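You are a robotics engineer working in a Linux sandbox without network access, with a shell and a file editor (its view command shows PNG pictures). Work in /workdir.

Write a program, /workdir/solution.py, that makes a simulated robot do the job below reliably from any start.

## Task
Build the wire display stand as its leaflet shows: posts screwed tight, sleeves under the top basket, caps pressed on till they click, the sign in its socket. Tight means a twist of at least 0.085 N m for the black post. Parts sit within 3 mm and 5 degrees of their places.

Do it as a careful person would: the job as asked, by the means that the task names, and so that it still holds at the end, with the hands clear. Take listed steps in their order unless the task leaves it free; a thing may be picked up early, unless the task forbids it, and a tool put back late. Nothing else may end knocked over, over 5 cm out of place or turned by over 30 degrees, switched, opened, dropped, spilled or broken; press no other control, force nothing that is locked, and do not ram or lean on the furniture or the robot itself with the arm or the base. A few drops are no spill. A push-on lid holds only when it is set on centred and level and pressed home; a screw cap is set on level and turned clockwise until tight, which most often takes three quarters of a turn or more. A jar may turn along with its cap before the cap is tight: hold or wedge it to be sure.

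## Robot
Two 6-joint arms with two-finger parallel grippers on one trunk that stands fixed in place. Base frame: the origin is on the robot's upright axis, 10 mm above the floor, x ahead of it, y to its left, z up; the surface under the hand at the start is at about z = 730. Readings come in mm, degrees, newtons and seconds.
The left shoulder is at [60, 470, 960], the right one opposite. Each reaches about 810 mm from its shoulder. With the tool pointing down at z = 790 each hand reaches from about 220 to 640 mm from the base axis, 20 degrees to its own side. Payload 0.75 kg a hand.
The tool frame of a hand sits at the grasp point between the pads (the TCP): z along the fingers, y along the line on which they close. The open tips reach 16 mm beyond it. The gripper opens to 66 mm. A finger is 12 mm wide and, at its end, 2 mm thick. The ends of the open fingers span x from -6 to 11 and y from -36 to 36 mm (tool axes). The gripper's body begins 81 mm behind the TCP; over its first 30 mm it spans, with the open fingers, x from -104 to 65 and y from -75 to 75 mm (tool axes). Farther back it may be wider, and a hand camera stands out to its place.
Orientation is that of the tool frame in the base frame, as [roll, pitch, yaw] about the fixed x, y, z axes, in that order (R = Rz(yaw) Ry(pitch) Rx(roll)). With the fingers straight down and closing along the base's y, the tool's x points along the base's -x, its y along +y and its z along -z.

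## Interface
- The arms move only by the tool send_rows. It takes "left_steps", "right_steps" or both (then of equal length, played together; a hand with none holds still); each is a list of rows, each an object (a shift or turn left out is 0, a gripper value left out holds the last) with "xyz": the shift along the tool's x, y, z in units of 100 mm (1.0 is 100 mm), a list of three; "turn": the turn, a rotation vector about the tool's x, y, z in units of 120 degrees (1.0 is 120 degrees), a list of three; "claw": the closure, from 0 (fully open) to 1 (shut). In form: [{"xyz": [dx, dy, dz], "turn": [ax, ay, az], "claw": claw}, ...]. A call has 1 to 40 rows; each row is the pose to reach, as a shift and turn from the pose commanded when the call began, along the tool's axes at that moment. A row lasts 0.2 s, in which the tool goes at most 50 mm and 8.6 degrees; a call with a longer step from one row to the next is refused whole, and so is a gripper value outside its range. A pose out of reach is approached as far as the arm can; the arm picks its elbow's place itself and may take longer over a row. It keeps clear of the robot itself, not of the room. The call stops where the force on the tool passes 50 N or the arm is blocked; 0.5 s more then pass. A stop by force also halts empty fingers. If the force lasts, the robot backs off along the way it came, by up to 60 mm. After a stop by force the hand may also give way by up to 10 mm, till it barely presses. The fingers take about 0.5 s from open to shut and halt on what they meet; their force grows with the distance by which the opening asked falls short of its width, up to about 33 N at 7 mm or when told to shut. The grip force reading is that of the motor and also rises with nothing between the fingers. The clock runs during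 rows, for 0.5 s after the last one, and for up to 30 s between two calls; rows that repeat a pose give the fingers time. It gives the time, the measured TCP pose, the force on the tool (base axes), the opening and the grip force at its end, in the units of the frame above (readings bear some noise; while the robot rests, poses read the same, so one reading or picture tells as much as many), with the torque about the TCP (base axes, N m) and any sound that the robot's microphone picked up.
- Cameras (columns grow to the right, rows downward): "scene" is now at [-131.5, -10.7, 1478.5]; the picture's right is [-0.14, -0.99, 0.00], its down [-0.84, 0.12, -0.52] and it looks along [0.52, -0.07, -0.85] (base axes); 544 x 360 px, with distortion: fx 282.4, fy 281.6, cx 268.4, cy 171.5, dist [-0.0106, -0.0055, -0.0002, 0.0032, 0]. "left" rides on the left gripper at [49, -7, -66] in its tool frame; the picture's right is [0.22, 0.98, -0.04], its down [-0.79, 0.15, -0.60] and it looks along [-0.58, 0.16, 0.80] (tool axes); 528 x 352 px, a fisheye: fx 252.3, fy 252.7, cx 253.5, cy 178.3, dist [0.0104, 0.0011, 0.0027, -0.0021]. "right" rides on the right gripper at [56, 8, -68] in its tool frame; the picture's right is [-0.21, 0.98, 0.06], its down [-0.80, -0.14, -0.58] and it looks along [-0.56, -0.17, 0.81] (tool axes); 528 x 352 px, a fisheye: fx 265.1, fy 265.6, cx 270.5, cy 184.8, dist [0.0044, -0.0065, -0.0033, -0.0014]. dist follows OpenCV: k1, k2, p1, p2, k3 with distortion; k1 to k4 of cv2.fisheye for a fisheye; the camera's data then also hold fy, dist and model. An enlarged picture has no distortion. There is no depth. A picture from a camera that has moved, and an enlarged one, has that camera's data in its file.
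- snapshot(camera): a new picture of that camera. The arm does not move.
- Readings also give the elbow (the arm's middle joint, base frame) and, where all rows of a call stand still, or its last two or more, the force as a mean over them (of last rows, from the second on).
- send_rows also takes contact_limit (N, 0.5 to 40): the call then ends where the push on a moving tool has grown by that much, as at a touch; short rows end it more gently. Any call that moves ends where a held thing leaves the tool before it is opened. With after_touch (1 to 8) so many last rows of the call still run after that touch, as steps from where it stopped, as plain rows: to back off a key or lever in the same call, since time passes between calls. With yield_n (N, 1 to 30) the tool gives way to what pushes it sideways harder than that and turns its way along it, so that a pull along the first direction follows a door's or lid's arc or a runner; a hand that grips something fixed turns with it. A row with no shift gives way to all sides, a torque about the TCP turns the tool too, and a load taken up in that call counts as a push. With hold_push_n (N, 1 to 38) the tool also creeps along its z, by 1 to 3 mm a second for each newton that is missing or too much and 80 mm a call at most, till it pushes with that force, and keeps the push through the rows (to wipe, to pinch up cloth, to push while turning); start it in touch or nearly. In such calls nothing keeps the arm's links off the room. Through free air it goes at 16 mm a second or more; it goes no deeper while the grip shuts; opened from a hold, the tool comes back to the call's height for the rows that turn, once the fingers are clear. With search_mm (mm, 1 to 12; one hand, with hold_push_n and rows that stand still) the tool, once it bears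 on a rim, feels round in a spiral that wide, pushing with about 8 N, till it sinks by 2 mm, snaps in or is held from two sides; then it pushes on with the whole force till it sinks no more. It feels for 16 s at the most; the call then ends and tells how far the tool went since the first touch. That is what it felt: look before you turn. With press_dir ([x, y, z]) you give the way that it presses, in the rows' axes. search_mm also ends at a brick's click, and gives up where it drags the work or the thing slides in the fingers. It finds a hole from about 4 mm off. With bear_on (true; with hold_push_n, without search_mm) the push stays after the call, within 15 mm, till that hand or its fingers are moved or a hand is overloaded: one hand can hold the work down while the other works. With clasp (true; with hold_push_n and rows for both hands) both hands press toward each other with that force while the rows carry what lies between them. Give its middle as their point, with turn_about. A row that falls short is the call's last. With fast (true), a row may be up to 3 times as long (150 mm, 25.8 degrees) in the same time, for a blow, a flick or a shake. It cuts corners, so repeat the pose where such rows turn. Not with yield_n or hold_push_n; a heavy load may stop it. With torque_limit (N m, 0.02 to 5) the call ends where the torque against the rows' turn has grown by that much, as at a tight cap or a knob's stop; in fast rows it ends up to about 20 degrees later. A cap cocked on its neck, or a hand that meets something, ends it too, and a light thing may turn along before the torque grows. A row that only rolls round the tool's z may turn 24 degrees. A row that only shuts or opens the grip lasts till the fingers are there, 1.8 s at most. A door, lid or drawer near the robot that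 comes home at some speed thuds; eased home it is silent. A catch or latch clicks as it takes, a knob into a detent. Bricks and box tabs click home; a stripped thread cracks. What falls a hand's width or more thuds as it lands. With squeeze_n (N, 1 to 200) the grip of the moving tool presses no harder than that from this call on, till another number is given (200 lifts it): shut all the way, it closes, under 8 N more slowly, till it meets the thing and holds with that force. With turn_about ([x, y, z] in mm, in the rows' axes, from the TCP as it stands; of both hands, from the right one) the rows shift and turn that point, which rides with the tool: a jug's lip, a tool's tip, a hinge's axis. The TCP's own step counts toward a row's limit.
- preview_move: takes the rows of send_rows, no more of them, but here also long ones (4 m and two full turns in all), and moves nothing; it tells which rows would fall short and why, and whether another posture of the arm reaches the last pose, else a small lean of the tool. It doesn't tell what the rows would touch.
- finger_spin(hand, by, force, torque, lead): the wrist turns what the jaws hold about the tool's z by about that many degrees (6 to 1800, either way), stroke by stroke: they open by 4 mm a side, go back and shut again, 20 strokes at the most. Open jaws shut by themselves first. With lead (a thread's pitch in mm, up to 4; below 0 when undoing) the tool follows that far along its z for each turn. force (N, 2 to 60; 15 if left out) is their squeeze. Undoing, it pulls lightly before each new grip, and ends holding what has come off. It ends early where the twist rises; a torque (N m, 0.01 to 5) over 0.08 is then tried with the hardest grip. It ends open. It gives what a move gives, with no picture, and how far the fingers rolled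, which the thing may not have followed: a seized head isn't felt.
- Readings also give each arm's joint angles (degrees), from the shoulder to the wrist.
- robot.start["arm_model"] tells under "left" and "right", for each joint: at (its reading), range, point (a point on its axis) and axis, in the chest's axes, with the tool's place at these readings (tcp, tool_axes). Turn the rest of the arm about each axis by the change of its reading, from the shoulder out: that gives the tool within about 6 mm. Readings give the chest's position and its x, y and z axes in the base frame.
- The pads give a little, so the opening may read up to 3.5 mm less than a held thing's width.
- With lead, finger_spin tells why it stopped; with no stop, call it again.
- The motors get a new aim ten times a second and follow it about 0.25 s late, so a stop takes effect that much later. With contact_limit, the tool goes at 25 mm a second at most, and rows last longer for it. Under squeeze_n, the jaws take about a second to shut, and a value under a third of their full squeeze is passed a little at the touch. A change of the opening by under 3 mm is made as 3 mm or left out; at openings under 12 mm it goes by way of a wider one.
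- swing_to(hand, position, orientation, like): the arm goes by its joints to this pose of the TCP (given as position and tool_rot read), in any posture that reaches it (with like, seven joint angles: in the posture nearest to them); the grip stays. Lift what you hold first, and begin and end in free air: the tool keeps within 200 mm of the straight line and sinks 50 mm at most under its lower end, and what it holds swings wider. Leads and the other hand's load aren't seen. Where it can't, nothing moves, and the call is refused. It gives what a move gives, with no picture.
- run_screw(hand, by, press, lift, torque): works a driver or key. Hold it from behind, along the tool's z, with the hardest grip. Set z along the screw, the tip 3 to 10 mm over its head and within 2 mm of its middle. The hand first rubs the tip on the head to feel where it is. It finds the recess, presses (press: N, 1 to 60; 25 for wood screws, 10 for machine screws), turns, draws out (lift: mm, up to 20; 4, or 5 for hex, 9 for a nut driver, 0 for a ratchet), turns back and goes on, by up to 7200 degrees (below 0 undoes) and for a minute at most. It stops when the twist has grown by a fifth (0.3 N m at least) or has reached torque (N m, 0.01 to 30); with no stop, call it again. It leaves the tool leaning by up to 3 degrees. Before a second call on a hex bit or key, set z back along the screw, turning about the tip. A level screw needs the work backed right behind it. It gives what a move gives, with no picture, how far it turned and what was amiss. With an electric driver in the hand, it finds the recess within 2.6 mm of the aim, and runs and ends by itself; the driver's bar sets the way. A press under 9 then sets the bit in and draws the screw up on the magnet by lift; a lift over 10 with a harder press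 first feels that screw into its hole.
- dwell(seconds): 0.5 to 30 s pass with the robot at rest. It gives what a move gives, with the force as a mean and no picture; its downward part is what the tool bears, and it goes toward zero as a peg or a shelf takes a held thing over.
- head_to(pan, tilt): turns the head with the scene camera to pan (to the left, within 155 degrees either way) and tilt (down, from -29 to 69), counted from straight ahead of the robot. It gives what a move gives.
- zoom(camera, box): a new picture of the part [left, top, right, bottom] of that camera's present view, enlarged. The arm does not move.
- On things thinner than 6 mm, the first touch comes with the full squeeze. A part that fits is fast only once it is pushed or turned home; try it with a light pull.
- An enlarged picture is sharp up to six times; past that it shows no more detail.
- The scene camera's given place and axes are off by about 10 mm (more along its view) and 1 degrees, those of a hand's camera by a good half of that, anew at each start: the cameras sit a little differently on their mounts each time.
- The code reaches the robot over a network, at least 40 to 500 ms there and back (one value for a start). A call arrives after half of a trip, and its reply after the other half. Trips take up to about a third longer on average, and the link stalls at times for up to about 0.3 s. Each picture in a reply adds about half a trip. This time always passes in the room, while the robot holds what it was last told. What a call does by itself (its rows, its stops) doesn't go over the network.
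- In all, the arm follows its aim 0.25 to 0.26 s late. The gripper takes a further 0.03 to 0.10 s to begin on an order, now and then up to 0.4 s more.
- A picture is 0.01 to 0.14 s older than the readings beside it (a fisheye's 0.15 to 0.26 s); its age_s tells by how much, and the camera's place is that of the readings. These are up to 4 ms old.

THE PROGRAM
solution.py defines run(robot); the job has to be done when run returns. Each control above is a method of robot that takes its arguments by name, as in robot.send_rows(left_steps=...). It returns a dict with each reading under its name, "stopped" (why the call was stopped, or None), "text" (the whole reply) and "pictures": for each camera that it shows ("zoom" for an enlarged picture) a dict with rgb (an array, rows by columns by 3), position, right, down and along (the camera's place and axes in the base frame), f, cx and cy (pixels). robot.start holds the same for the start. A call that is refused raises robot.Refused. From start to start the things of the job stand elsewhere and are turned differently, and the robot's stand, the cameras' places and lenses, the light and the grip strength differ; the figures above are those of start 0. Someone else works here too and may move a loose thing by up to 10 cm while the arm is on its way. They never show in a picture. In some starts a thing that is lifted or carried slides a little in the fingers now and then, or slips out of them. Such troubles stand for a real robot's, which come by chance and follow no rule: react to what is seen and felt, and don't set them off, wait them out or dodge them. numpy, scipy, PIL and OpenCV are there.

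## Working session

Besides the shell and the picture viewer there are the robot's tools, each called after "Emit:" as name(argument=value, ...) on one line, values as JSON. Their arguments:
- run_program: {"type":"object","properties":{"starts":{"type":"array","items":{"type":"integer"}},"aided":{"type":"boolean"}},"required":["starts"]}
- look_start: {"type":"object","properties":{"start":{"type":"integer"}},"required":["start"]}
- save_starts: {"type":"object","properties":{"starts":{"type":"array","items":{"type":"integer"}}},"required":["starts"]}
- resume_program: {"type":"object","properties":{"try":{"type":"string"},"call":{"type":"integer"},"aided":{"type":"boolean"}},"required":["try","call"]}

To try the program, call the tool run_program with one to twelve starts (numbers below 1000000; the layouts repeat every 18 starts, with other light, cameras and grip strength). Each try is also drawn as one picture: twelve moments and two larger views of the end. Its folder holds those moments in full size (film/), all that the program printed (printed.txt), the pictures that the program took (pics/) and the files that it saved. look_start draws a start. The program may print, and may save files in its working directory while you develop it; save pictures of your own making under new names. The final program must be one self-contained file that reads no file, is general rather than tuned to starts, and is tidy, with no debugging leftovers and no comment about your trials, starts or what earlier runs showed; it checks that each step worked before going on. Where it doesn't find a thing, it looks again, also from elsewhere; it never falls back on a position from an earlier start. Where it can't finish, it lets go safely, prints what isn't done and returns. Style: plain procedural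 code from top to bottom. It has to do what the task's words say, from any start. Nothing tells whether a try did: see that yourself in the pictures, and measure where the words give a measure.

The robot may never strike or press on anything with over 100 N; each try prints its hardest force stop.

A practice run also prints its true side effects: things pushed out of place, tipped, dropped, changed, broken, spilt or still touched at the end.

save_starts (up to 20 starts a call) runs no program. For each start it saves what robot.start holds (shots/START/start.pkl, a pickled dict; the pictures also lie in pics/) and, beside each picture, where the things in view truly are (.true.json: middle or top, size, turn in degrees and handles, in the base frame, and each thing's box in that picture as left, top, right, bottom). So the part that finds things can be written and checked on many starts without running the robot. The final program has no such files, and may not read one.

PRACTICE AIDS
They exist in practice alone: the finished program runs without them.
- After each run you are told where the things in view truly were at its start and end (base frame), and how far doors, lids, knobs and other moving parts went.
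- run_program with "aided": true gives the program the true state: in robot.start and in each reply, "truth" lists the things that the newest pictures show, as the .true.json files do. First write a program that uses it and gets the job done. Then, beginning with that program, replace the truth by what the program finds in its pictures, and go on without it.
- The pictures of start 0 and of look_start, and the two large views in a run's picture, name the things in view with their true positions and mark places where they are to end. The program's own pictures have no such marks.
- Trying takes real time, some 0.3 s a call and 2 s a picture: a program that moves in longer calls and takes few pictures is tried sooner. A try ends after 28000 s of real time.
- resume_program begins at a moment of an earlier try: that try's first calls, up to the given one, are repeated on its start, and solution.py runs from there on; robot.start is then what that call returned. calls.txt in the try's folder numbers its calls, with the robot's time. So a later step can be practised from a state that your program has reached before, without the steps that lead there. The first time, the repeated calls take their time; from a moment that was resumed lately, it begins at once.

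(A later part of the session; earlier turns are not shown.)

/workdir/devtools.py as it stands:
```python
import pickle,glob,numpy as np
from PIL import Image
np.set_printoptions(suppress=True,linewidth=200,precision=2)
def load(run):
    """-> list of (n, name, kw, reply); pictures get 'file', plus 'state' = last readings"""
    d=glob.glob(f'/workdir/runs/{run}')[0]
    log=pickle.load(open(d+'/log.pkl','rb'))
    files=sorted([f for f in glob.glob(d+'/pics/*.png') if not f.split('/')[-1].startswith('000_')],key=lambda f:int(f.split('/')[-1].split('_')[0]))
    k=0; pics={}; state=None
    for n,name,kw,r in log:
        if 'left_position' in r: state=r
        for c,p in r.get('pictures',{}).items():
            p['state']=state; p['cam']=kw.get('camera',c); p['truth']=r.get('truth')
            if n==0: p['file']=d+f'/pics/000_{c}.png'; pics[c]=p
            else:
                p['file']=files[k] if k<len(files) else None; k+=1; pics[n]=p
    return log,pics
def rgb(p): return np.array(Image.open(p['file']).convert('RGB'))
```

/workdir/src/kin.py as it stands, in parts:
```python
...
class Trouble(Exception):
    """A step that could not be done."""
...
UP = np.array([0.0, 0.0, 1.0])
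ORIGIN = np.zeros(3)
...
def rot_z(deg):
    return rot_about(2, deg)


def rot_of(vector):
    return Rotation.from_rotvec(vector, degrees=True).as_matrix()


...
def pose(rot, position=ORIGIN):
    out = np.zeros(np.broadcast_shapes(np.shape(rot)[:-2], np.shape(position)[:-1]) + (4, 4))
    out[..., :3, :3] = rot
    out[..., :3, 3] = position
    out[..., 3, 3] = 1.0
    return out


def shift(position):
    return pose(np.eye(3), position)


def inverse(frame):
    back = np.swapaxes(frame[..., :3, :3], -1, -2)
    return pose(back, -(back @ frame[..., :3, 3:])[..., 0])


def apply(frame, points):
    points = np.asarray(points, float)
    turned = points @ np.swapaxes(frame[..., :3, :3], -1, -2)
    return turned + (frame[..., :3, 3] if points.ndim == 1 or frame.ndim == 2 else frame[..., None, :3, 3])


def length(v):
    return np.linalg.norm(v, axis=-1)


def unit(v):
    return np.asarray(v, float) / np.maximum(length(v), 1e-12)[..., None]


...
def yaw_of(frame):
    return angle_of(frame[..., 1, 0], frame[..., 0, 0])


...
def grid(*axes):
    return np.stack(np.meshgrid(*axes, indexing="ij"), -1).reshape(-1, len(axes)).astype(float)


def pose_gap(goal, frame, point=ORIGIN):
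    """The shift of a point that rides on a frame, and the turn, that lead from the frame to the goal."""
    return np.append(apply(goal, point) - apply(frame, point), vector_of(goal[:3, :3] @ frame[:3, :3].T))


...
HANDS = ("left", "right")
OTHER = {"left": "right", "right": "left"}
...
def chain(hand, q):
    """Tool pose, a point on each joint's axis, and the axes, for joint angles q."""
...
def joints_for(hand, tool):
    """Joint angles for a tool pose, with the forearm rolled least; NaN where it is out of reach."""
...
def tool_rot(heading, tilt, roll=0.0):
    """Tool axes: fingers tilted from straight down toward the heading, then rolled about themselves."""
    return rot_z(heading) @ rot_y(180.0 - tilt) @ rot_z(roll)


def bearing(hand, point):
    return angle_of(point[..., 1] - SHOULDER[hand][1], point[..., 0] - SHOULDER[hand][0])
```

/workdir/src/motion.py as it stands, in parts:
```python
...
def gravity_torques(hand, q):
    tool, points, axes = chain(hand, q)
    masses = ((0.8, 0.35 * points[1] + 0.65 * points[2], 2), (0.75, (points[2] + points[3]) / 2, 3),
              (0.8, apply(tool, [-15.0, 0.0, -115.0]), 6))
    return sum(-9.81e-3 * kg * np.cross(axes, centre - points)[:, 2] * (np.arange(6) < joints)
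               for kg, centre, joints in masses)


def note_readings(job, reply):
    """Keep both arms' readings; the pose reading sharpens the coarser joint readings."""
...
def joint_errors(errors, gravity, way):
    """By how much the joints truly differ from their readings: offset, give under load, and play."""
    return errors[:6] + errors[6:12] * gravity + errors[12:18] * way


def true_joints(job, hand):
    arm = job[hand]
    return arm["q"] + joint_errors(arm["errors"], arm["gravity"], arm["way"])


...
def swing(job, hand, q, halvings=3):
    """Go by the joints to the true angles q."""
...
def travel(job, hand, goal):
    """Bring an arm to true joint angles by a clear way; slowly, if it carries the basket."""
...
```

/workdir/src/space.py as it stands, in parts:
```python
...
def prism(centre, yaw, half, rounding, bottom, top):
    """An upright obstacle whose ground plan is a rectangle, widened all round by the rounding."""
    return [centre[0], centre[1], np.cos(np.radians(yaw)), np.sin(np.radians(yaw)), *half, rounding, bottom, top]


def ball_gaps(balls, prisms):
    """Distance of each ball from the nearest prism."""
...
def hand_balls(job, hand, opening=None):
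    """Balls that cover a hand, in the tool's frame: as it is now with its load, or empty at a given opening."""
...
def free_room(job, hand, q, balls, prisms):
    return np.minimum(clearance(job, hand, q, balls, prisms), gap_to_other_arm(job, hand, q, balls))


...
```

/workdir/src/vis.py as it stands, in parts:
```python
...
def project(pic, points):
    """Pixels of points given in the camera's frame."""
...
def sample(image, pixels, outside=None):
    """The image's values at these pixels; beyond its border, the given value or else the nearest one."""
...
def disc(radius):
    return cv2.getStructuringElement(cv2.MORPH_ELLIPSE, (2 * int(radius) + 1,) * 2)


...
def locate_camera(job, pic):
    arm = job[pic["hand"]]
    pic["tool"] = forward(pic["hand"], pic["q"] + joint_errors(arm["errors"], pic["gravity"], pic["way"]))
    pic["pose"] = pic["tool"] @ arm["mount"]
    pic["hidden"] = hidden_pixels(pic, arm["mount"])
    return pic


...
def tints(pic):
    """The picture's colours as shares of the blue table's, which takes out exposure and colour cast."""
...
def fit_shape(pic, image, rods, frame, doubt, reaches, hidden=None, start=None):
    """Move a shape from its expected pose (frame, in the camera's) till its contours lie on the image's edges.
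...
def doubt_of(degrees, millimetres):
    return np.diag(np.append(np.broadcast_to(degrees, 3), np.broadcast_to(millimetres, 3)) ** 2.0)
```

View /workdir/tmp/s.png

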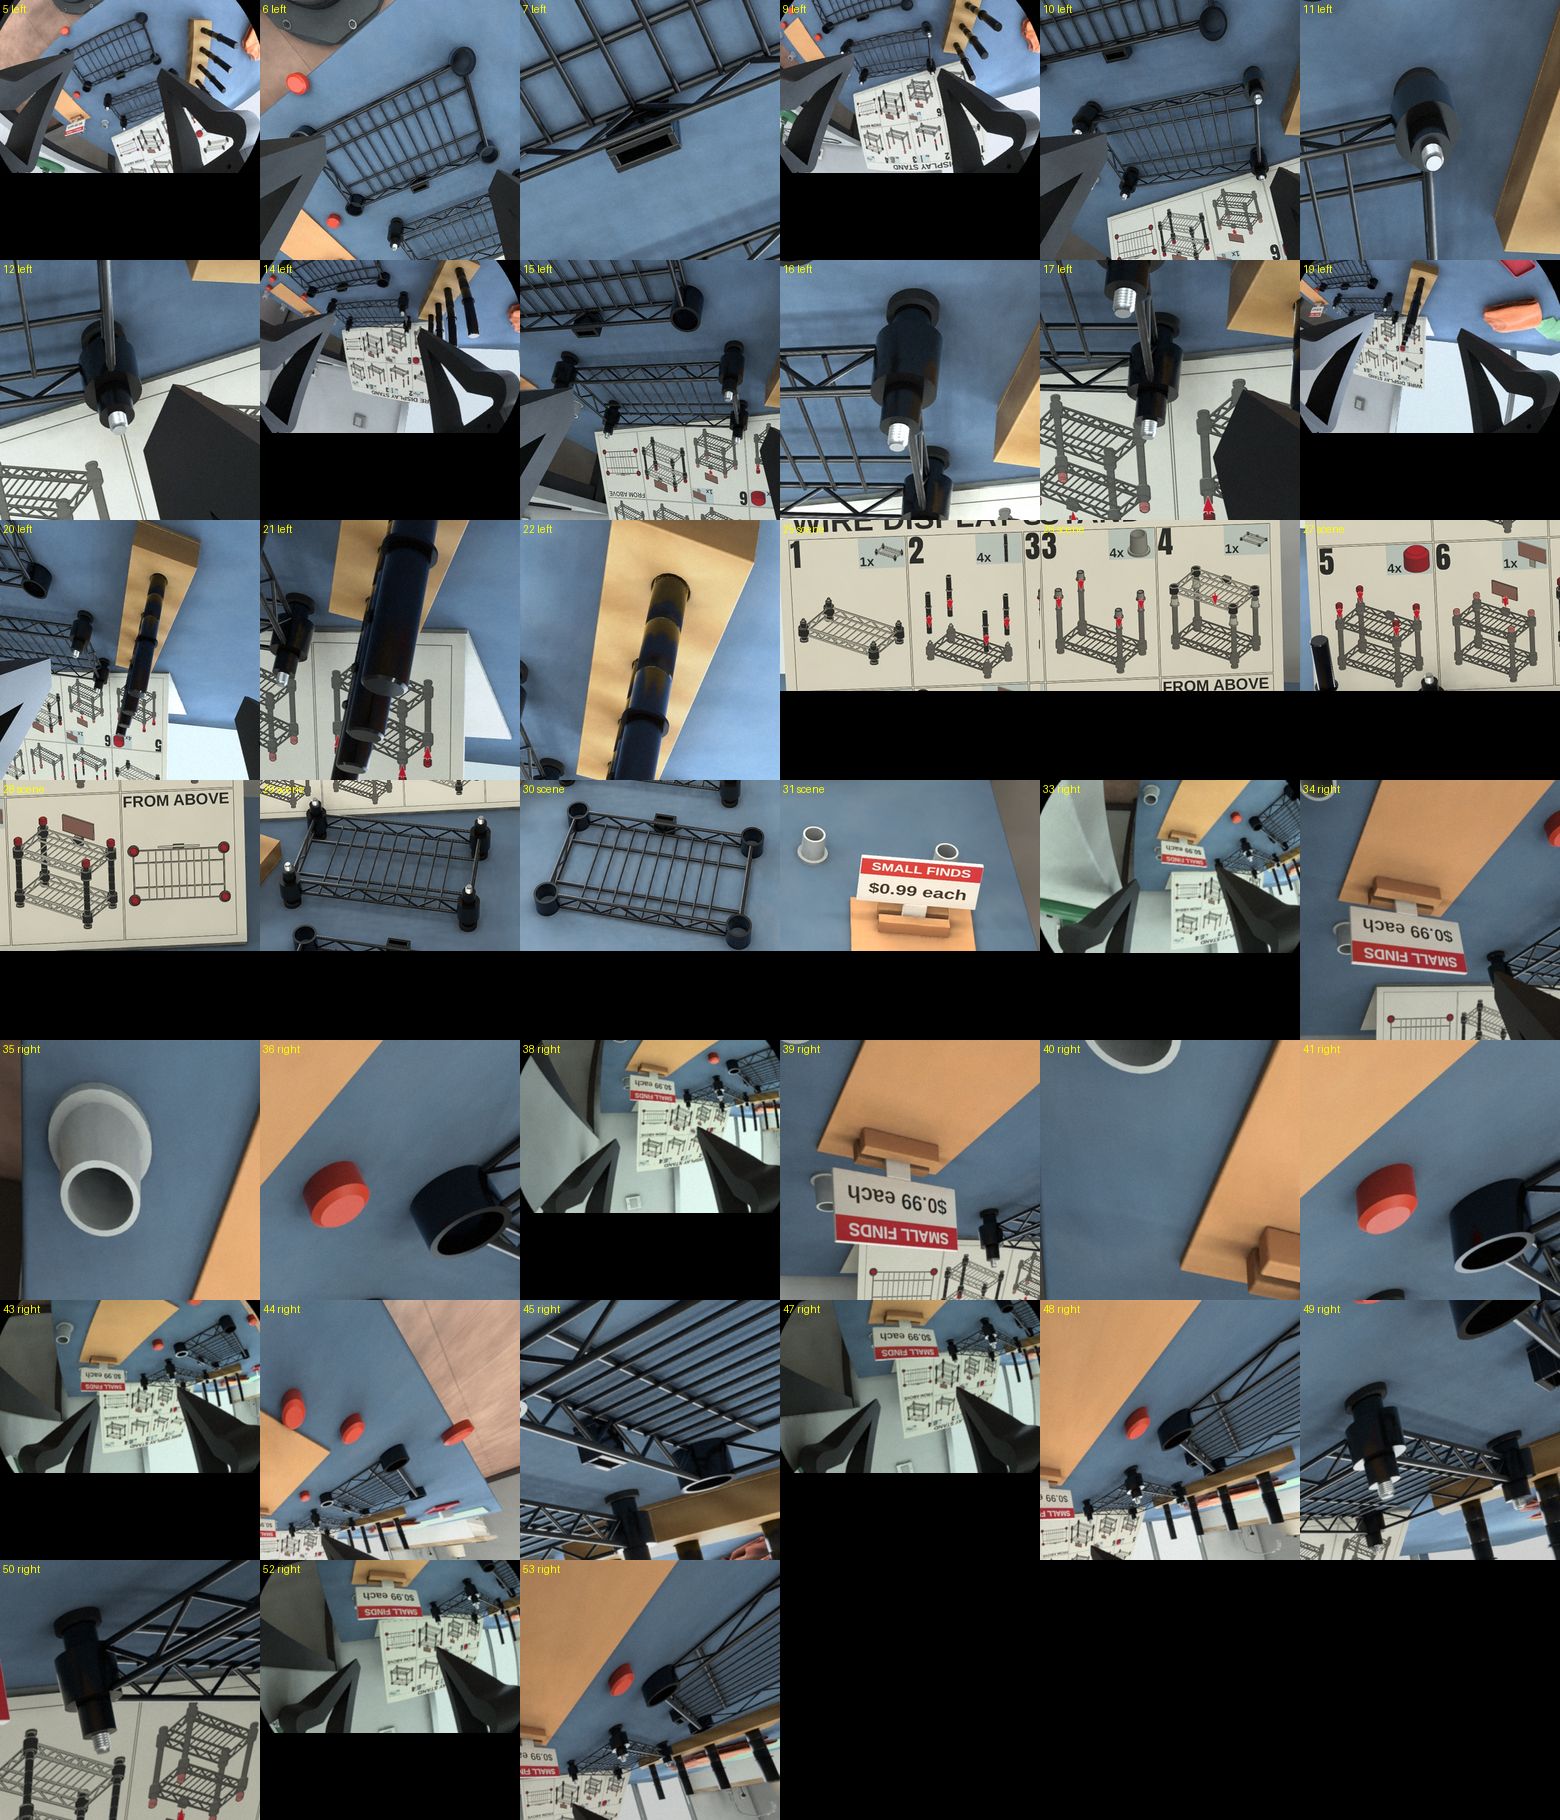

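```bash
cd /workdir && cat > src/shapes.py <<'E'


# ---------------------------------------------------------------- the kit's shapes, at full size

CORNERS = np.array([[110.0, 60.0, 0.0], [-110.0, 60.0, 0.0], [-110.0, -60.0, 0.0], [110.0, -60.0, 0.0]])
SHELF_HEIGHT = 17.7
STUD_FOOT = 58.0
STUD_TOP = 67.0
POST_LENGTH = 150.0
RING_TOP = 100.0
SOCKET = np.array([0.0, 67.0, 24.0])


def rod(start, end, radius, end_radius=None):
    return [*start, *end, radius, radius if end_radius is None else end_radius]


def lathe(profile, places=(ORIGIN,)):
    """Upright rods from (bottom, top, bottom radius, top radius) rows."""
    return [rod((x, y, z0), (x, y, z1), r0, r1) for x, y, _ in places for z0, z1, r0, r1 in profile]


def wire_shelf(z):
    rods = [rod((x, -60, z + 4.3), (x, 60, z + 4.3), 1.2) for x in np.linspace(-74, 74, 9)]
    heights = (z + 1.95, z + 21.7)
    xs, ys = np.linspace(-96.6, 96.6, 9), np.linspace(-46.6, 46.6, 5)
    for s in (1, -1):
        for h in heights:
            rods += [rod((-97, 60 * s, h), (97, 60 * s, h), 1.8), rod((110 * s, -47, h), (110 * s, 47, h), 1.8)]
        rods.append(rod((-110, 30 * s, z + 1.8), (110, 30 * s, z + 1.8), 1.8))
        rods += [rod((xs[k], 60 * s, heights[k % 2]), (xs[k + 1], 60 * s, heights[1 - k % 2]), 1.3) for k in range(8)]
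        rods += [rod((110 * s, ys[k], heights[k % 2]), (110 * s, ys[k + 1], heights[1 - k % 2]), 1.3) for k in range(4)]
    return rods


SHAPES = {
    "base": lathe([(0, 4.4, 11, 11), (4.4, 16.8, 7.6, 7.6), (16.8, 41.6, 13.4, 13.4), (41.6, STUD_FOOT, 7.8, 7.8)], CORNERS)
    + wire_shelf(SHELF_HEIGHT),
    "basket": lathe([(0, 24.1, 14, 14)], CORNERS) + wire_shelf(0.0),
    "post": lathe([(0, RING_TOP - 2, 8, 8), (RING_TOP - 2, RING_TOP, 10.5, 10.5), (RING_TOP, POST_LENGTH - 1, 8, 8),
                   (POST_LENGTH - 1, POST_LENGTH, 8, 7)]),
    "sleeve": lathe([(0, 3, 14.25, 14.25), (3, 26, 11.3, 10.3)]),
    "cap": lathe([(0, 13, 11, 11), (13, 16, 11, 8)]),
}


def rods_of(job, kind):
    return np.array(SHAPES[kind]) * job["scale"]


def things_of(job, *kinds):
    return [thing for thing in job["things"] if thing["kind"] in kinds]


def new_thing(job, kind, frame):
    job["things"].append({"kind": kind, "pose": frame, "state": "loose"})
    return job["things"][-1]


def points_along(rods, spacing):
    """Points on the rods' axes, with the radius there and the length that each stands for."""
    points = []
    for one in rods:
        span = length(one[3:6] - one[:3])
        count = int(np.ceil(span / spacing))
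        points += [[*(one[:3] + t * (one[3:6] - one[:3])), one[6], span / count] for t in (np.arange(count) + 0.5) / count]
    return np.array(points)


def outer_points(job, thing):
    rods = rods_of(job, thing["kind"])
    ends = np.vstack([rods[:, :3], rods[:, 3:6]])
    widths = np.tile(rods[:, 6], 2)[:, None] * [1, 1, 0]
    return apply(thing["pose"], grid(*zip((ends - widths).min(0), (ends + widths).max(0))))
E
cat > src/calib.py <<'E'


# ---------------------------------------------------------------- looking

CLEAR_SIGHT = unit([-0.37, 0.0, 0.93])      # from the camera, in the tool's axes: past the fingertips
PARKED = np.array([30.0, -30.0, 130.0, 0.0, 55.0, 0.0])


def park(job, hand):
    if np.abs(true_joints(job, hand) - PARKED).max() > 8:
        travel(job, hand, PARKED)


def viewpoints(job, hand, target, distances, rolls=(0,), margin=22.0, ignore=()):
    """Joint angles from which a hand's camera has the target in clear sight, and the camera's places there."""
    heading, tilt, roll, distance = grid(np.arange(-60, 61, 15), np.arange(-20, 61, 10), rolls, distances).T
    rots = tool_rot(bearing(hand, target) + heading, tilt, roll)
    cameras = target - distance[:, None] * (rots @ CLEAR_SIGHT)
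    q = joints_for(hand, pose(rots, cameras - rots @ job[hand]["mount"][:3, 3]))
    good = np.abs(q[:, 4]) > 12
    q, cameras = q[good], cameras[good]
    good = free_room(job, hand, q, hand_balls(job, hand), obstacles(job)) > margin
    if job["surveyed"]:
        sight = target + unit(cameras - target)[:, None] * np.arange(30.0, min(distances), 8.0)[:, None]
        seen = good & (ball_gaps(np.insert(sight, 3, 0.0, axis=-1), obstacles(job, ignore)).min(-1) > 8)
        good = seen if seen.any() else good
    return q[good], cameras[good]


def face(job, hand, target, distances=(200, 250, 300, 360, 440), avoid=(), ignore=()):
    """Turn a hand's camera on a point, from steeply above if it can, and from elsewhere than the places to avoid."""
    q, cameras = viewpoints(job, hand, target, distances, (-60, 0, 60), ignore=ignore)
    if not len(q):
        raise Trouble("the %s hand finds no place to look from" % hand)
    cost = length(cameras - target) / 100 - 4 * unit(cameras - target)[:, 2] + length(q - true_joints(job, hand)) / 120
    for place in avoid:
        cost += 4 * np.exp(-length(unit(cameras - target) - unit(place - target)) ** 2 / 0.15)
    travel(job, hand, q[np.argmin(cost)])
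    return cameras[np.argmin(cost)]


def search_shelf(pic, rods, frames, hidden, blurs):
    """Among guessed poses (in the camera's frame) and their offspring, the one that lays the rods best on dark lines."""
    chance = np.random.default_rng(1)
    seen = (hidden == 0).astype(np.float32)
    dark = np.clip(0.9 - tints(pic).max(-1), 0, 1) * seen
    for blur in blurs:
        points = points_along(rods[(rods[:, 6] > 1.5) | (blur < 4)], max(12.0, 2.2 * blur))
        sigma = blur * pic["f"] / np.median(length(frames[:, :3, 3]))
        fine, wide = (cv2.GaussianBlur(dark, (0, 0), s) / (cv2.GaussianBlur(seen, (0, 0), s) + 1e-3) for s in (sigma, 3 * sigma))
        lines = (fine - wide) * seen
        scores = np.concatenate([sample(lines, project(pic, apply(some, points[:, :3])), 0) @ (points[:, 3] * points[:, 4])
                                 for some in np.array_split(frames, 1 + len(frames) // 2000)])
        best = frames[np.argsort(-scores)[:40]]
        parents = np.repeat(best, 30, axis=0)
        noise = chance.normal(size=(len(parents), 7)) * blur
        frames = np.vstack([best, shift(0.5 * noise[:, :3] + 1.5 * noise[:, 3:4] * unit(parents[:, :3, 3]))
                            @ parents @ pose(rot_of(noise[:, 4:] * [0.3, 0.3, 0.35]))])
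    return best[0]


def fit_shelf(job, pic, kind, frame, reaches=(5, 3, 2, 1.5, 1.5), hidden=None):
    return fit_shape(pic, tints(pic).max(-1), rods_of(job, kind), frame, doubt_of(5, 20), reaches, hidden)


def shelves_in(job, pic):
    """Search a whole picture for the two wire shelves and tell the base from the basket."""
    x, y, yaw = grid(np.arange(340, 740, 9), np.arange(-330, 330, 9), np.arange(-180, 0, 7.5)).T
    guesses = inverse(pic["pose"]) @ pose(rot_z(yaw), np.stack([x, y, np.full_like(x, job["table"] + 9)], -1))
    hidden, found = cv2.dilate(pic["hidden"], disc(10)), []
    for _ in range(2):
        frame = search_shelf(pic, rods_of(job, "basket"), guesses, hidden, (7, 6, 5, 4, 3, 2.5, 2, 1.5))
        found.append({"basket": fit_shelf(job, pic, "basket", frame),
                      "base": fit_shelf(job, pic, "base", frame @ shift(-UP * SHELF_HEIGHT * job["scale"]))})
        corners = project(pic, apply(frame, np.vstack([CORNERS * 1.1, CORNERS * 1.1 + 24 * UP])))
        cv2.fillConvexPoly(hidden, cv2.convexHull(corners.astype(np.int32)), 255)
    pairs = [{"base": first["base"], "basket": second["basket"]} for first, second in (found, found[::-1])]
    return max(pairs, key=lambda pair: pair["base"]["share"] + pair["basket"]["share"])


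# ---------------------------------------------------------------- finding out how arms and cameras truly stand
#
# The unknowns are, for each arm, 18 joint errors and its camera's turn and shift; then the kit's scale,
# the table's height, and x, y and yaw of the base and of the basket.

ARM_DOUBT = np.array([1.5, 1.5, 1.5, 3, 3, 3, 0.001, 0.1, 0.1, 0.3, 0.3, 0.3] + [0.08] * 6 + [0.6] * 3 + [5.0] * 3)
FIRST_DOUBT = np.concatenate([ARM_DOUBT, ARM_DOUBT, [0.03, 12.0], np.full(6, 200.0)])
FIRST_UNKNOWN = {"left": 0, "right": 24, "scale": 48, "table": 49, "base": 50, "basket": 53}


def use_unknowns(job, unknowns):
    job.update(unknowns=unknowns, scale=unknowns[FIRST_UNKNOWN["scale"]], table=unknowns[FIRST_UNKNOWN["table"]])
    for hand in HANDS:
        own = unknowns[FIRST_UNKNOWN[hand]:][:24]
        job[hand].update(errors=own[:18], mount=job[hand]["told_mount"] @ pose(rot_of(own[18:21]), own[21:]))
    for kind in ("base", "basket"):
        x, y, yaw = unknowns[FIRST_UNKNOWN[kind]:][:3]
        job[kind]["pose"] = pose(rot_z(yaw), [x, y, job["table"]])


def sighting_slopes(job, hand, kind, q, gravity, way):
    """The camera's pose, and how each unknown turns and shifts a shelf's seen pose against its supposed one."""
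    tool, points, axes = chain(hand, q + joint_errors(job[hand]["errors"], gravity, way))
    camera, place = tool @ job[hand]["mount"], job[kind]["pose"][:3, 3]
    by_joint = np.hstack([axes, np.radians(np.cross(axes, place - points))]).T
    own_axes = camera[:3, :3]
    slopes = np.zeros((6, len(FIRST_DOUBT)))
    slopes[:, FIRST_UNKNOWN[hand]:][:, :24] = np.hstack([
        by_joint, by_joint * gravity, by_joint * way,
        np.vstack([own_axes, np.radians(np.cross(own_axes.T, place - camera[:3, 3])).T]),
        np.vstack([np.zeros((3, 3)), own_axes])])
    slopes[3:, FIRST_UNKNOWN["scale"]] = (place - camera[:3, 3]) / job["scale"]
    slopes[5, FIRST_UNKNOWN["table"]] = -1.0
    slopes[[3, 4, 2], FIRST_UNKNOWN[kind] + np.arange(3)] = -1.0
    return camera, slopes


def solve_unknowns(job, first_guess, sightings):
    """Fit the unknowns to all sightings of the shelves. Returns their covariance."""
    for loose in (100.0, 30.0, 10.0, 5.0, 4.0, 4.0):
        normal = np.diag(FIRST_DOUBT ** -2.0)
        pull = normal @ (job["unknowns"] - first_guess)
        for pic, kind, fit, scale in sightings:
            camera, slopes = sighting_slopes(job, pic["hand"], kind, pic["q"], pic["gravity"], pic["way"])
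            seen = camera @ pose(fit["pose"][:3, :3], fit["pose"][:3, 3] * job["scale"] / scale)
            error = np.roll(pose_gap(seen, job[kind]["pose"]), 3)
            to_world = np.kron(np.eye(2), seen[:3, :3])
            doubt = 4 * np.linalg.inv(fit["told"] + 1e-4 * np.eye(6)) + doubt_of(0.08, 0.35)
            weight = to_world @ np.linalg.inv(doubt * (9 if pic.get("model") == "fisheye" else 1)) @ to_world.T
            fit["error"] = error  #dev
            weight /= 1 + error @ weight @ error / loose ** 2
            normal += slopes.T @ weight @ slopes
            pull += slopes.T @ weight @ error
        use_unknowns(job, job["unknowns"] - np.linalg.solve(normal, pull))
    return np.linalg.inv(normal)


def find_shelves(job):
    """Look over the table till base and basket are both found. Returns those first sightings."""
    places = []
    for hand, y in (("left", 40), ("left", -60), ("right", 0), ("right", 80), ("left", 160), ("right", -160)):
        park(job, OTHER[hand])
        places.append(face(job, hand, np.array([520.0, y, job["table"]]), (380, 430, 480), places))
        pic = take_picture(job, hand)
        job["views"].append(pic)
        fits = shelves_in(job, pic)
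        note(job, "shelves", [(round(fit["share"], 2), int(fit["count"])) for fit in fits.values()])  #dev
        if all(fit["share"] > 0.55 and fit["count"] > 120 for fit in fits.values()):
            for kind, fit in fits.items():
                if yaw_of(pic["pose"] @ fit["pose"]) > 0:
                    fit.update(fit_shelf(job, pic, kind, fit["pose"] @ pose(rot_z(180.0))))
                seen = pic["pose"] @ fit["pose"]
                job["unknowns"][FIRST_UNKNOWN[kind]:][:3] = seen[0, 3], seen[1, 3], yaw_of(seen)
            use_unknowns(job, job["unknowns"])
            return [(pic, kind, fit, job["scale"]) for kind, fit in fits.items()]
    raise Trouble("the base and the basket are not to be seen")


def calibrate(job):
    """Look at the shelves from the poses that are least well known, till both arms' errors are found."""
    sightings = find_shelves(job)
    first_guess = job["unknowns"].copy()
    doubt = solve_unknowns(job, first_guess, sightings)
    chance = np.random.default_rng(2)
    for hand in HANDS:
        park(job, OTHER[hand])
        good_views = 0
        for view in range(20):
            kind = ("basket", "base")[view % 2]
            options = viewpoints(job, hand, job[kind]["pose"][:3, 3], (250, 290, 340, 390), np.arange(-120, 121, 40),
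                                 45.0 if good_views < 4 else 22.0)[0]
            options = chance.permutation(options[np.abs(options[:, 3]) < 70])[:40]
            if not len(options):
                continue
            slopes = np.array([sighting_slopes(job, hand, kind, q, gravity_torques(hand, q), np.sign(q - job[hand]["q"]))[1]
                               for q in options]) / np.array([0.15] * 3 + [0.5] * 3)[:, None]
            gains = np.linalg.slogdet(np.eye(6) + slopes @ doubt @ np.swapaxes(slopes, 1, 2))[1]
            travel(job, hand, options[np.argmax(gains)])
            job["views"].append(take_picture(job, hand))
            pic = take_picture(job, hand, outer_points(job, job[kind]), 135 if good_views < 3 else 100)
            before = len(sightings)
            for shelf in ("base", "basket"):
                slopes = sighting_slopes(job, hand, shelf, pic["q"], pic["gravity"], pic["way"])[1]
                spread = 2 * slopes @ doubt @ slopes.T + doubt_of(0.3, 1.5)
                noise = chance.multivariate_normal(np.zeros(6), spread, 3000)
                frame = job[shelf]["pose"]
                guesses = inverse(pic["pose"]) @ pose(rot_of(noise[:, :3]) @ frame[:3, :3], frame[:3, 3] + noise[:, 3:])
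                blurs = (6, 5, 4, 3, 2, 1.5) if np.trace(spread[3:, 3:]) > 50 else (2.5, 1.5)
                fit = fit_shelf(job, pic, shelf, search_shelf(pic, rods_of(job, shelf), guesses, pic["hidden"], blurs))
                if fit["share"] > 0.7 and fit["count"] > 250:
                    sightings.append((pic, shelf, fit, job["scale"]))
            doubt = solve_unknowns(job, first_guess, sightings)
            good_views += len(sightings) > before
            if good_views == 10:
                break
        errors = np.array([fit["error"] for pic, _, fit, _ in sightings if pic["hand"] == hand and not pic.get("model")])  #dev
        note(job, "cal", hand, view + 1, len(errors), np.sqrt(np.mean(errors ** 2, 0)), job[hand]["errors"][:6])  #dev
        if good_views < 6:
            raise Trouble("the %s camera does not see the shelves well enough" % hand)
E
cat > src/world.py <<'E'


def thing_balls(job, kind):
    """Balls that cover a thing, in its own frame."""
    if kind in ("base", "basket"):
        lift = SHELF_HEIGHT * (kind == "base")
        balls = grid(np.linspace(-110, 110, 9), np.linspace(-60, 60, 5), (12 + lift,), (15,))
    elif kind == "sign":
        balls = np.vstack([grid(np.linspace(-42, 42, 6), (0,), (38, 53, 68), (8,)), grid((-5, 5), (0,), (6, 18), (6,))])
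    else:
        balls = {"post": grid((0,), (0,), np.linspace(9, 141, 11), (9.5,)), "cap": np.array([[0, 0, 8, 12.0]]),
                 "sleeve": np.array([[0, 0, 9, 15.0], [0, 0, 17, 12.0]])}[kind]
    return balls * job["scale"]


def room_prisms(job):
    """The table, the robot's bench, the leaflet, and the higher table on the right with its lamp."""
    table, edge = job["table"], job["right_edge"]
    return [prism((600, 0), 0, (2000, 2000), 0, 0, table),
            prism((-100, 0), 0, (310, 2000), 0, 0, 840),
            prism((1260, 0), 0, (500, 2000), 0, 0, table + 300),
            prism((740, edge - 520), 0, (500, 500), 0, table + 125, table + 165),
            prism((780, edge - 560), 0, (500, 500), 0, 0, table + 165),
            prism((860, edge - 580), 0, (500, 500), 0, 0, table + 700),
            prism((830, edge - 370), 0, (500, 500), 0, table + 490, table + 700)]


def obstacles(job, ignore=()):
    prisms = room_prisms(job)
    if not job["surveyed"]:
        return prisms + [prism((740, 0), 0, (500, 2000), 0, 0, job["table"] + 165)]
    return prisms
E
cat > src/start.py <<'E'


def new_job(robot):
    job = {"robot": robot, "things": [], "views": [], "surveyed": False, "right_edge": -200.0}
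    for hand in HANDS:
        job[hand] = {"way": np.zeros(6), "sag": np.zeros(6), "friction": np.zeros(6), "load": None}
    note_readings(job, robot.start)
    for hand in HANDS:
        pic = robot.start["pictures"][hand]
        axes = Rotation.from_matrix(np.array([pic["right"], pic["down"], pic["along"]]).T).as_matrix()
        job[hand].update(lens=pic, told_mount=inverse(job[hand]["read"]) @ pose(axes, pic["position"]))
    for kind in ("base", "basket"):
        job[kind] = new_thing(job, kind, np.eye(4))
    unknowns = np.zeros(len(FIRST_DOUBT))
    unknowns[[FIRST_UNKNOWN["scale"], FIRST_UNKNOWN["table"]]] = 0.96, 738.0
    use_unknowns(job, unknowns)
    return job
E
cat > src/devlog.py <<'E'

# ---- development only ----
import pickle, time, traceback, zlib, base64
np.set_printoptions(suppress=True, precision=2, linewidth=200, legacy='1.25')
class Logged:
    def __init__(s, robot):
        s.r = robot; s.start = robot.start; s.Refused = robot.Refused; s.n = 0
        s.log = [(0, 'start', {}, s.strip(robot.start))]; s.truth = robot.start.get('truth')
    def strip(s, r):
        o = {k: v for k, v in r.items() if k != 'pictures'}
        o['pictures'] = {c: {k: v for k, v in p.items() if k != 'rgb'} for c, p in r.get('pictures', {}).items()}
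        return o
    def __getattr__(s, name):
        def f(**kw):
            s.n += 1
            try:
                r = getattr(s.r, name)(**kw)
            except s.Refused as e:
                s.log.append((s.n, name, kw, {'refused': str(e)})); NOTES.append('%d refused %s' % (s.n, str(e)[:150])); raise
            s.log.append((s.n, name, kw, s.strip(r)))
            if r.get('truth'): s.truth = r['truth']
            for k, v in r.items():
                if 'out of reach' in k or 'sound' in k or 'hear' in k: NOTES.append('%d %s: %s' % (s.n, k[:80], str(v)[:80]))
            return r
        return f
EXTRA = {'pics': {}, 'marks': {}}; NOTES = []
def note(job, *what):
    NOTES.append('%d ' % job['robot'].n + ' '.join('%.2f' % w if isinstance(w, (float, np.floating)) else str(w) for w in what))
def slim(p): return {k: v for k, v in p.items() if k not in ('rgb', 'tints', 'hidden')}
_take = take_picture
def take_picture(job, *a, **k):
    p = _take(job, *a, **k); p['dbg'] = []; EXTRA['pics'][p['n']] = slim(p); return p
def frozen(job):
    j = {k: v for k, v in job.items() if k not in ('robot', 'views')}
    for h in HANDS: j[h] = dict(j[h], lens=dict(slim(j[h]['lens']), shape=j[h]['lens']['rgb'].shape))
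    return zlib.compress(pickle.dumps(j))
def thaw(robot, blob):
    job = pickle.loads(zlib.decompress(blob)); job.update(robot=robot, views=[])
    for h in HANDS: job[h]['lens']['rgb'] = np.zeros(job[h]['lens']['shape'], np.uint8)
    return job
def mark(job, name):
    EXTRA['marks'][name] = (job['robot'].n, frozen(job)); note(job, 'MARK', name)
_inner_run = run
def run(robot):
    L = Logged(robot)
    t0 = time.time(); c0 = time.process_time()
    try:
        _inner_run(L)
    except Exception:
        NOTES.append(traceback.format_exc()); print(traceback.format_exc()[-400:])
    finally:
        pickle.dump(L.log, open('log.pkl', 'wb'))
        pickle.dump(EXTRA, open('extra.pkl', 'wb'))
        open('notes.txt', 'w').write('\n'.join(NOTES) + '\n')
        print('real %.0f s, cpu %.0f s' % (time.time() - t0, time.process_time() - c0))
E
cat > exp/e11.py <<'E'

def run(robot):
    job = new_job(robot)
    for hand in HANDS:
        swing(job, hand, PARKED)
    calibrate(job)
    mark(job,'cal')
    by=job['base']['pose'][1,3]; z=job['table']
    for hand,pts in (('right',[(340,by-130),(350,by-290),(500,by-200),(500,by-320),(660,by-300),(660,by-190)]),('left',[(330,by+20),(430,by+230),(600,by+230)])):
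        park(job,OTHER[hand])
        for x,y in pts:
            face(job,hand,np.array([x,y,z])); job['views'].append(take_picture(job,hand))
    mark(job,'end')
    note(job,job['scale'],job['unknowns'][49:])
E
cat > build.sh <<'E'
#!/bin/bash
# usage: build.sh main-file   (dev build)
cd /workdir; cat src/kin.py src/motion.py src/shapes.py src/space.py src/world.py src/vis.py src/calib.py $(ls src/survey.py src/skills.py src/steps.py 2>/dev/null | sort -r | awk '{a[NR]=$0} END{for(i=1;i<=NR;i++) if(a[i]~/survey/) print a[i]; for(i=1;i<=NR;i++) if(a[i]~/skills/) print a[i]; for(i=1;i<=NR;i++) if(a[i]~/steps/) print a[i]}') src/start.py > tmp/lib.py
cat tmp/lib.py "$@" src/devlog.py > solution.py; python -c "import ast;ast.parse(open('solution.py').read())"
E
chmod +x build.sh; ./build.sh exp/e11.py
cat > tmp/t1.py <<'E'
import sys,time; sys.path.insert(0,'/workdir')
from devtools import *
exec(open('/workdir/solution.py').read())
class R: n=0
for st in (0,1,3,6):
    log,pics=load(f'007_start{st}'); r=R(); r.start=log[0][3]
    for h in HANDS: pics[h]['rgb']=rgb(pics[h])
    job=new_job(r); tr={t['name']:t for t in r.start['truth']}; out=[]
    for n,p in list(pics.items())[20::9]:
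        if not isinstance(n,int) or not p.get('model'): continue
        h=p['cam']; note_readings(job,p['state']); p['rgb']=rgb(p); pic=locate_camera(job,dict(p,hand=h,**{k:job[h][k] for k in('q','way','gravity','width')}))
        t0=time.time(); f=shelves_in(job,pic)
        out.append(' '.join('%.2f/%d/%d'%(f[k]['share'],f[k]['count'],length((pic['pose']@f[k]['pose'])[:2,3]-tr[nm]['centre'][:2])) for k,nm in(('base','stand base'),('basket','top basket'))))
    print(st,'%.1fs'%(time.time()-t0),' | '.join(out))
E
export OMP_NUM_THREADS=1; python tmp/t1.py
```

```text
0 1.1s 0.80/508/9 0.91/570/13 | 0.81/392/7 0.89/567/5 | 0.78/440/11 0.95/515/12 | 0.19/34/127 0.10/20/103 | 0.37/199/37 0.81/709/15 | 0.53/252/17 0.85/620/17 | 0.28/161/7 0.82/452/6
1 1.3s 0.75/375/37 0.19/143/50 | 0.82/482/21 0.87/501/20 | 0.90/523/21 0.90/673/16 | 0.21/40/99 0.20/51/116 | 0.76/434/13 0.87/694/11 | 0.76/496/155 0.45/166/176 | 0.85/412/10 0.79/702/7
3 1.3s 0.82/421/29 0.92/551/21 | 0.21/78/441 0.95/489/6 | 0.87/362/17 0.88/613/15 | 0.47/94/28 0.43/36/242 | 0.88/435/4 0.93/509/3 | 0.88/476/5 0.92/673/4 | 0.92/359/1 0.90/558/4
6 1.2s 0.76/379/6 0.89/537/21 | 0.23/62/432 0.45/49/395 | 0.72/337/19 0.89/578/15 | 0.78/193/21 0.10/42/319 | 0.82/475/11 0.73/645/9 | 0.44/270/1 0.88/699/1 | 0.84/617/4 0.91/708/2
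```

```bash
cd /workdir && ls && cat build.sh && wc -l src/*.py
```

```text
build.sh
devtools.py
exp
old
pics
runs
sheet.py
shots
solution.py
src
start0
tmp
tools_log.py
#!/bin/bash
# usage: build.sh main-file   (dev build)
cd /workdir; cat src/kin.py src/motion.py src/shapes.py src/space.py src/world.py src/vis.py src/calib.py $(ls src/survey.py src/skills.py src/steps.py 2>/dev/null | sort -r | awk '{a[NR]=$0} END{for(i=1;i<=NR;i++) if(a[i]~/survey/) print a[i]; for(i=1;i<=NR;i++) if(a[i]~/skills/) print a[i]; for(i=1;i<=NR;i++) if(a[i]~/steps/) print a[i]}') src/start.py > tmp/lib.py
cat tmp/lib.py "$@" src/devlog.py > solution.py; python -c "import ast;ast.parse(open('solution.py').read())"
  199 src/calib.py
   55 src/devlog.py
  188 src/kin.py
  175 src/motion.py
   74 src/shapes.py
  111 src/space.py
   17 src/start.py
  246 src/vis.py
   32 src/world.py
 1097 total
```

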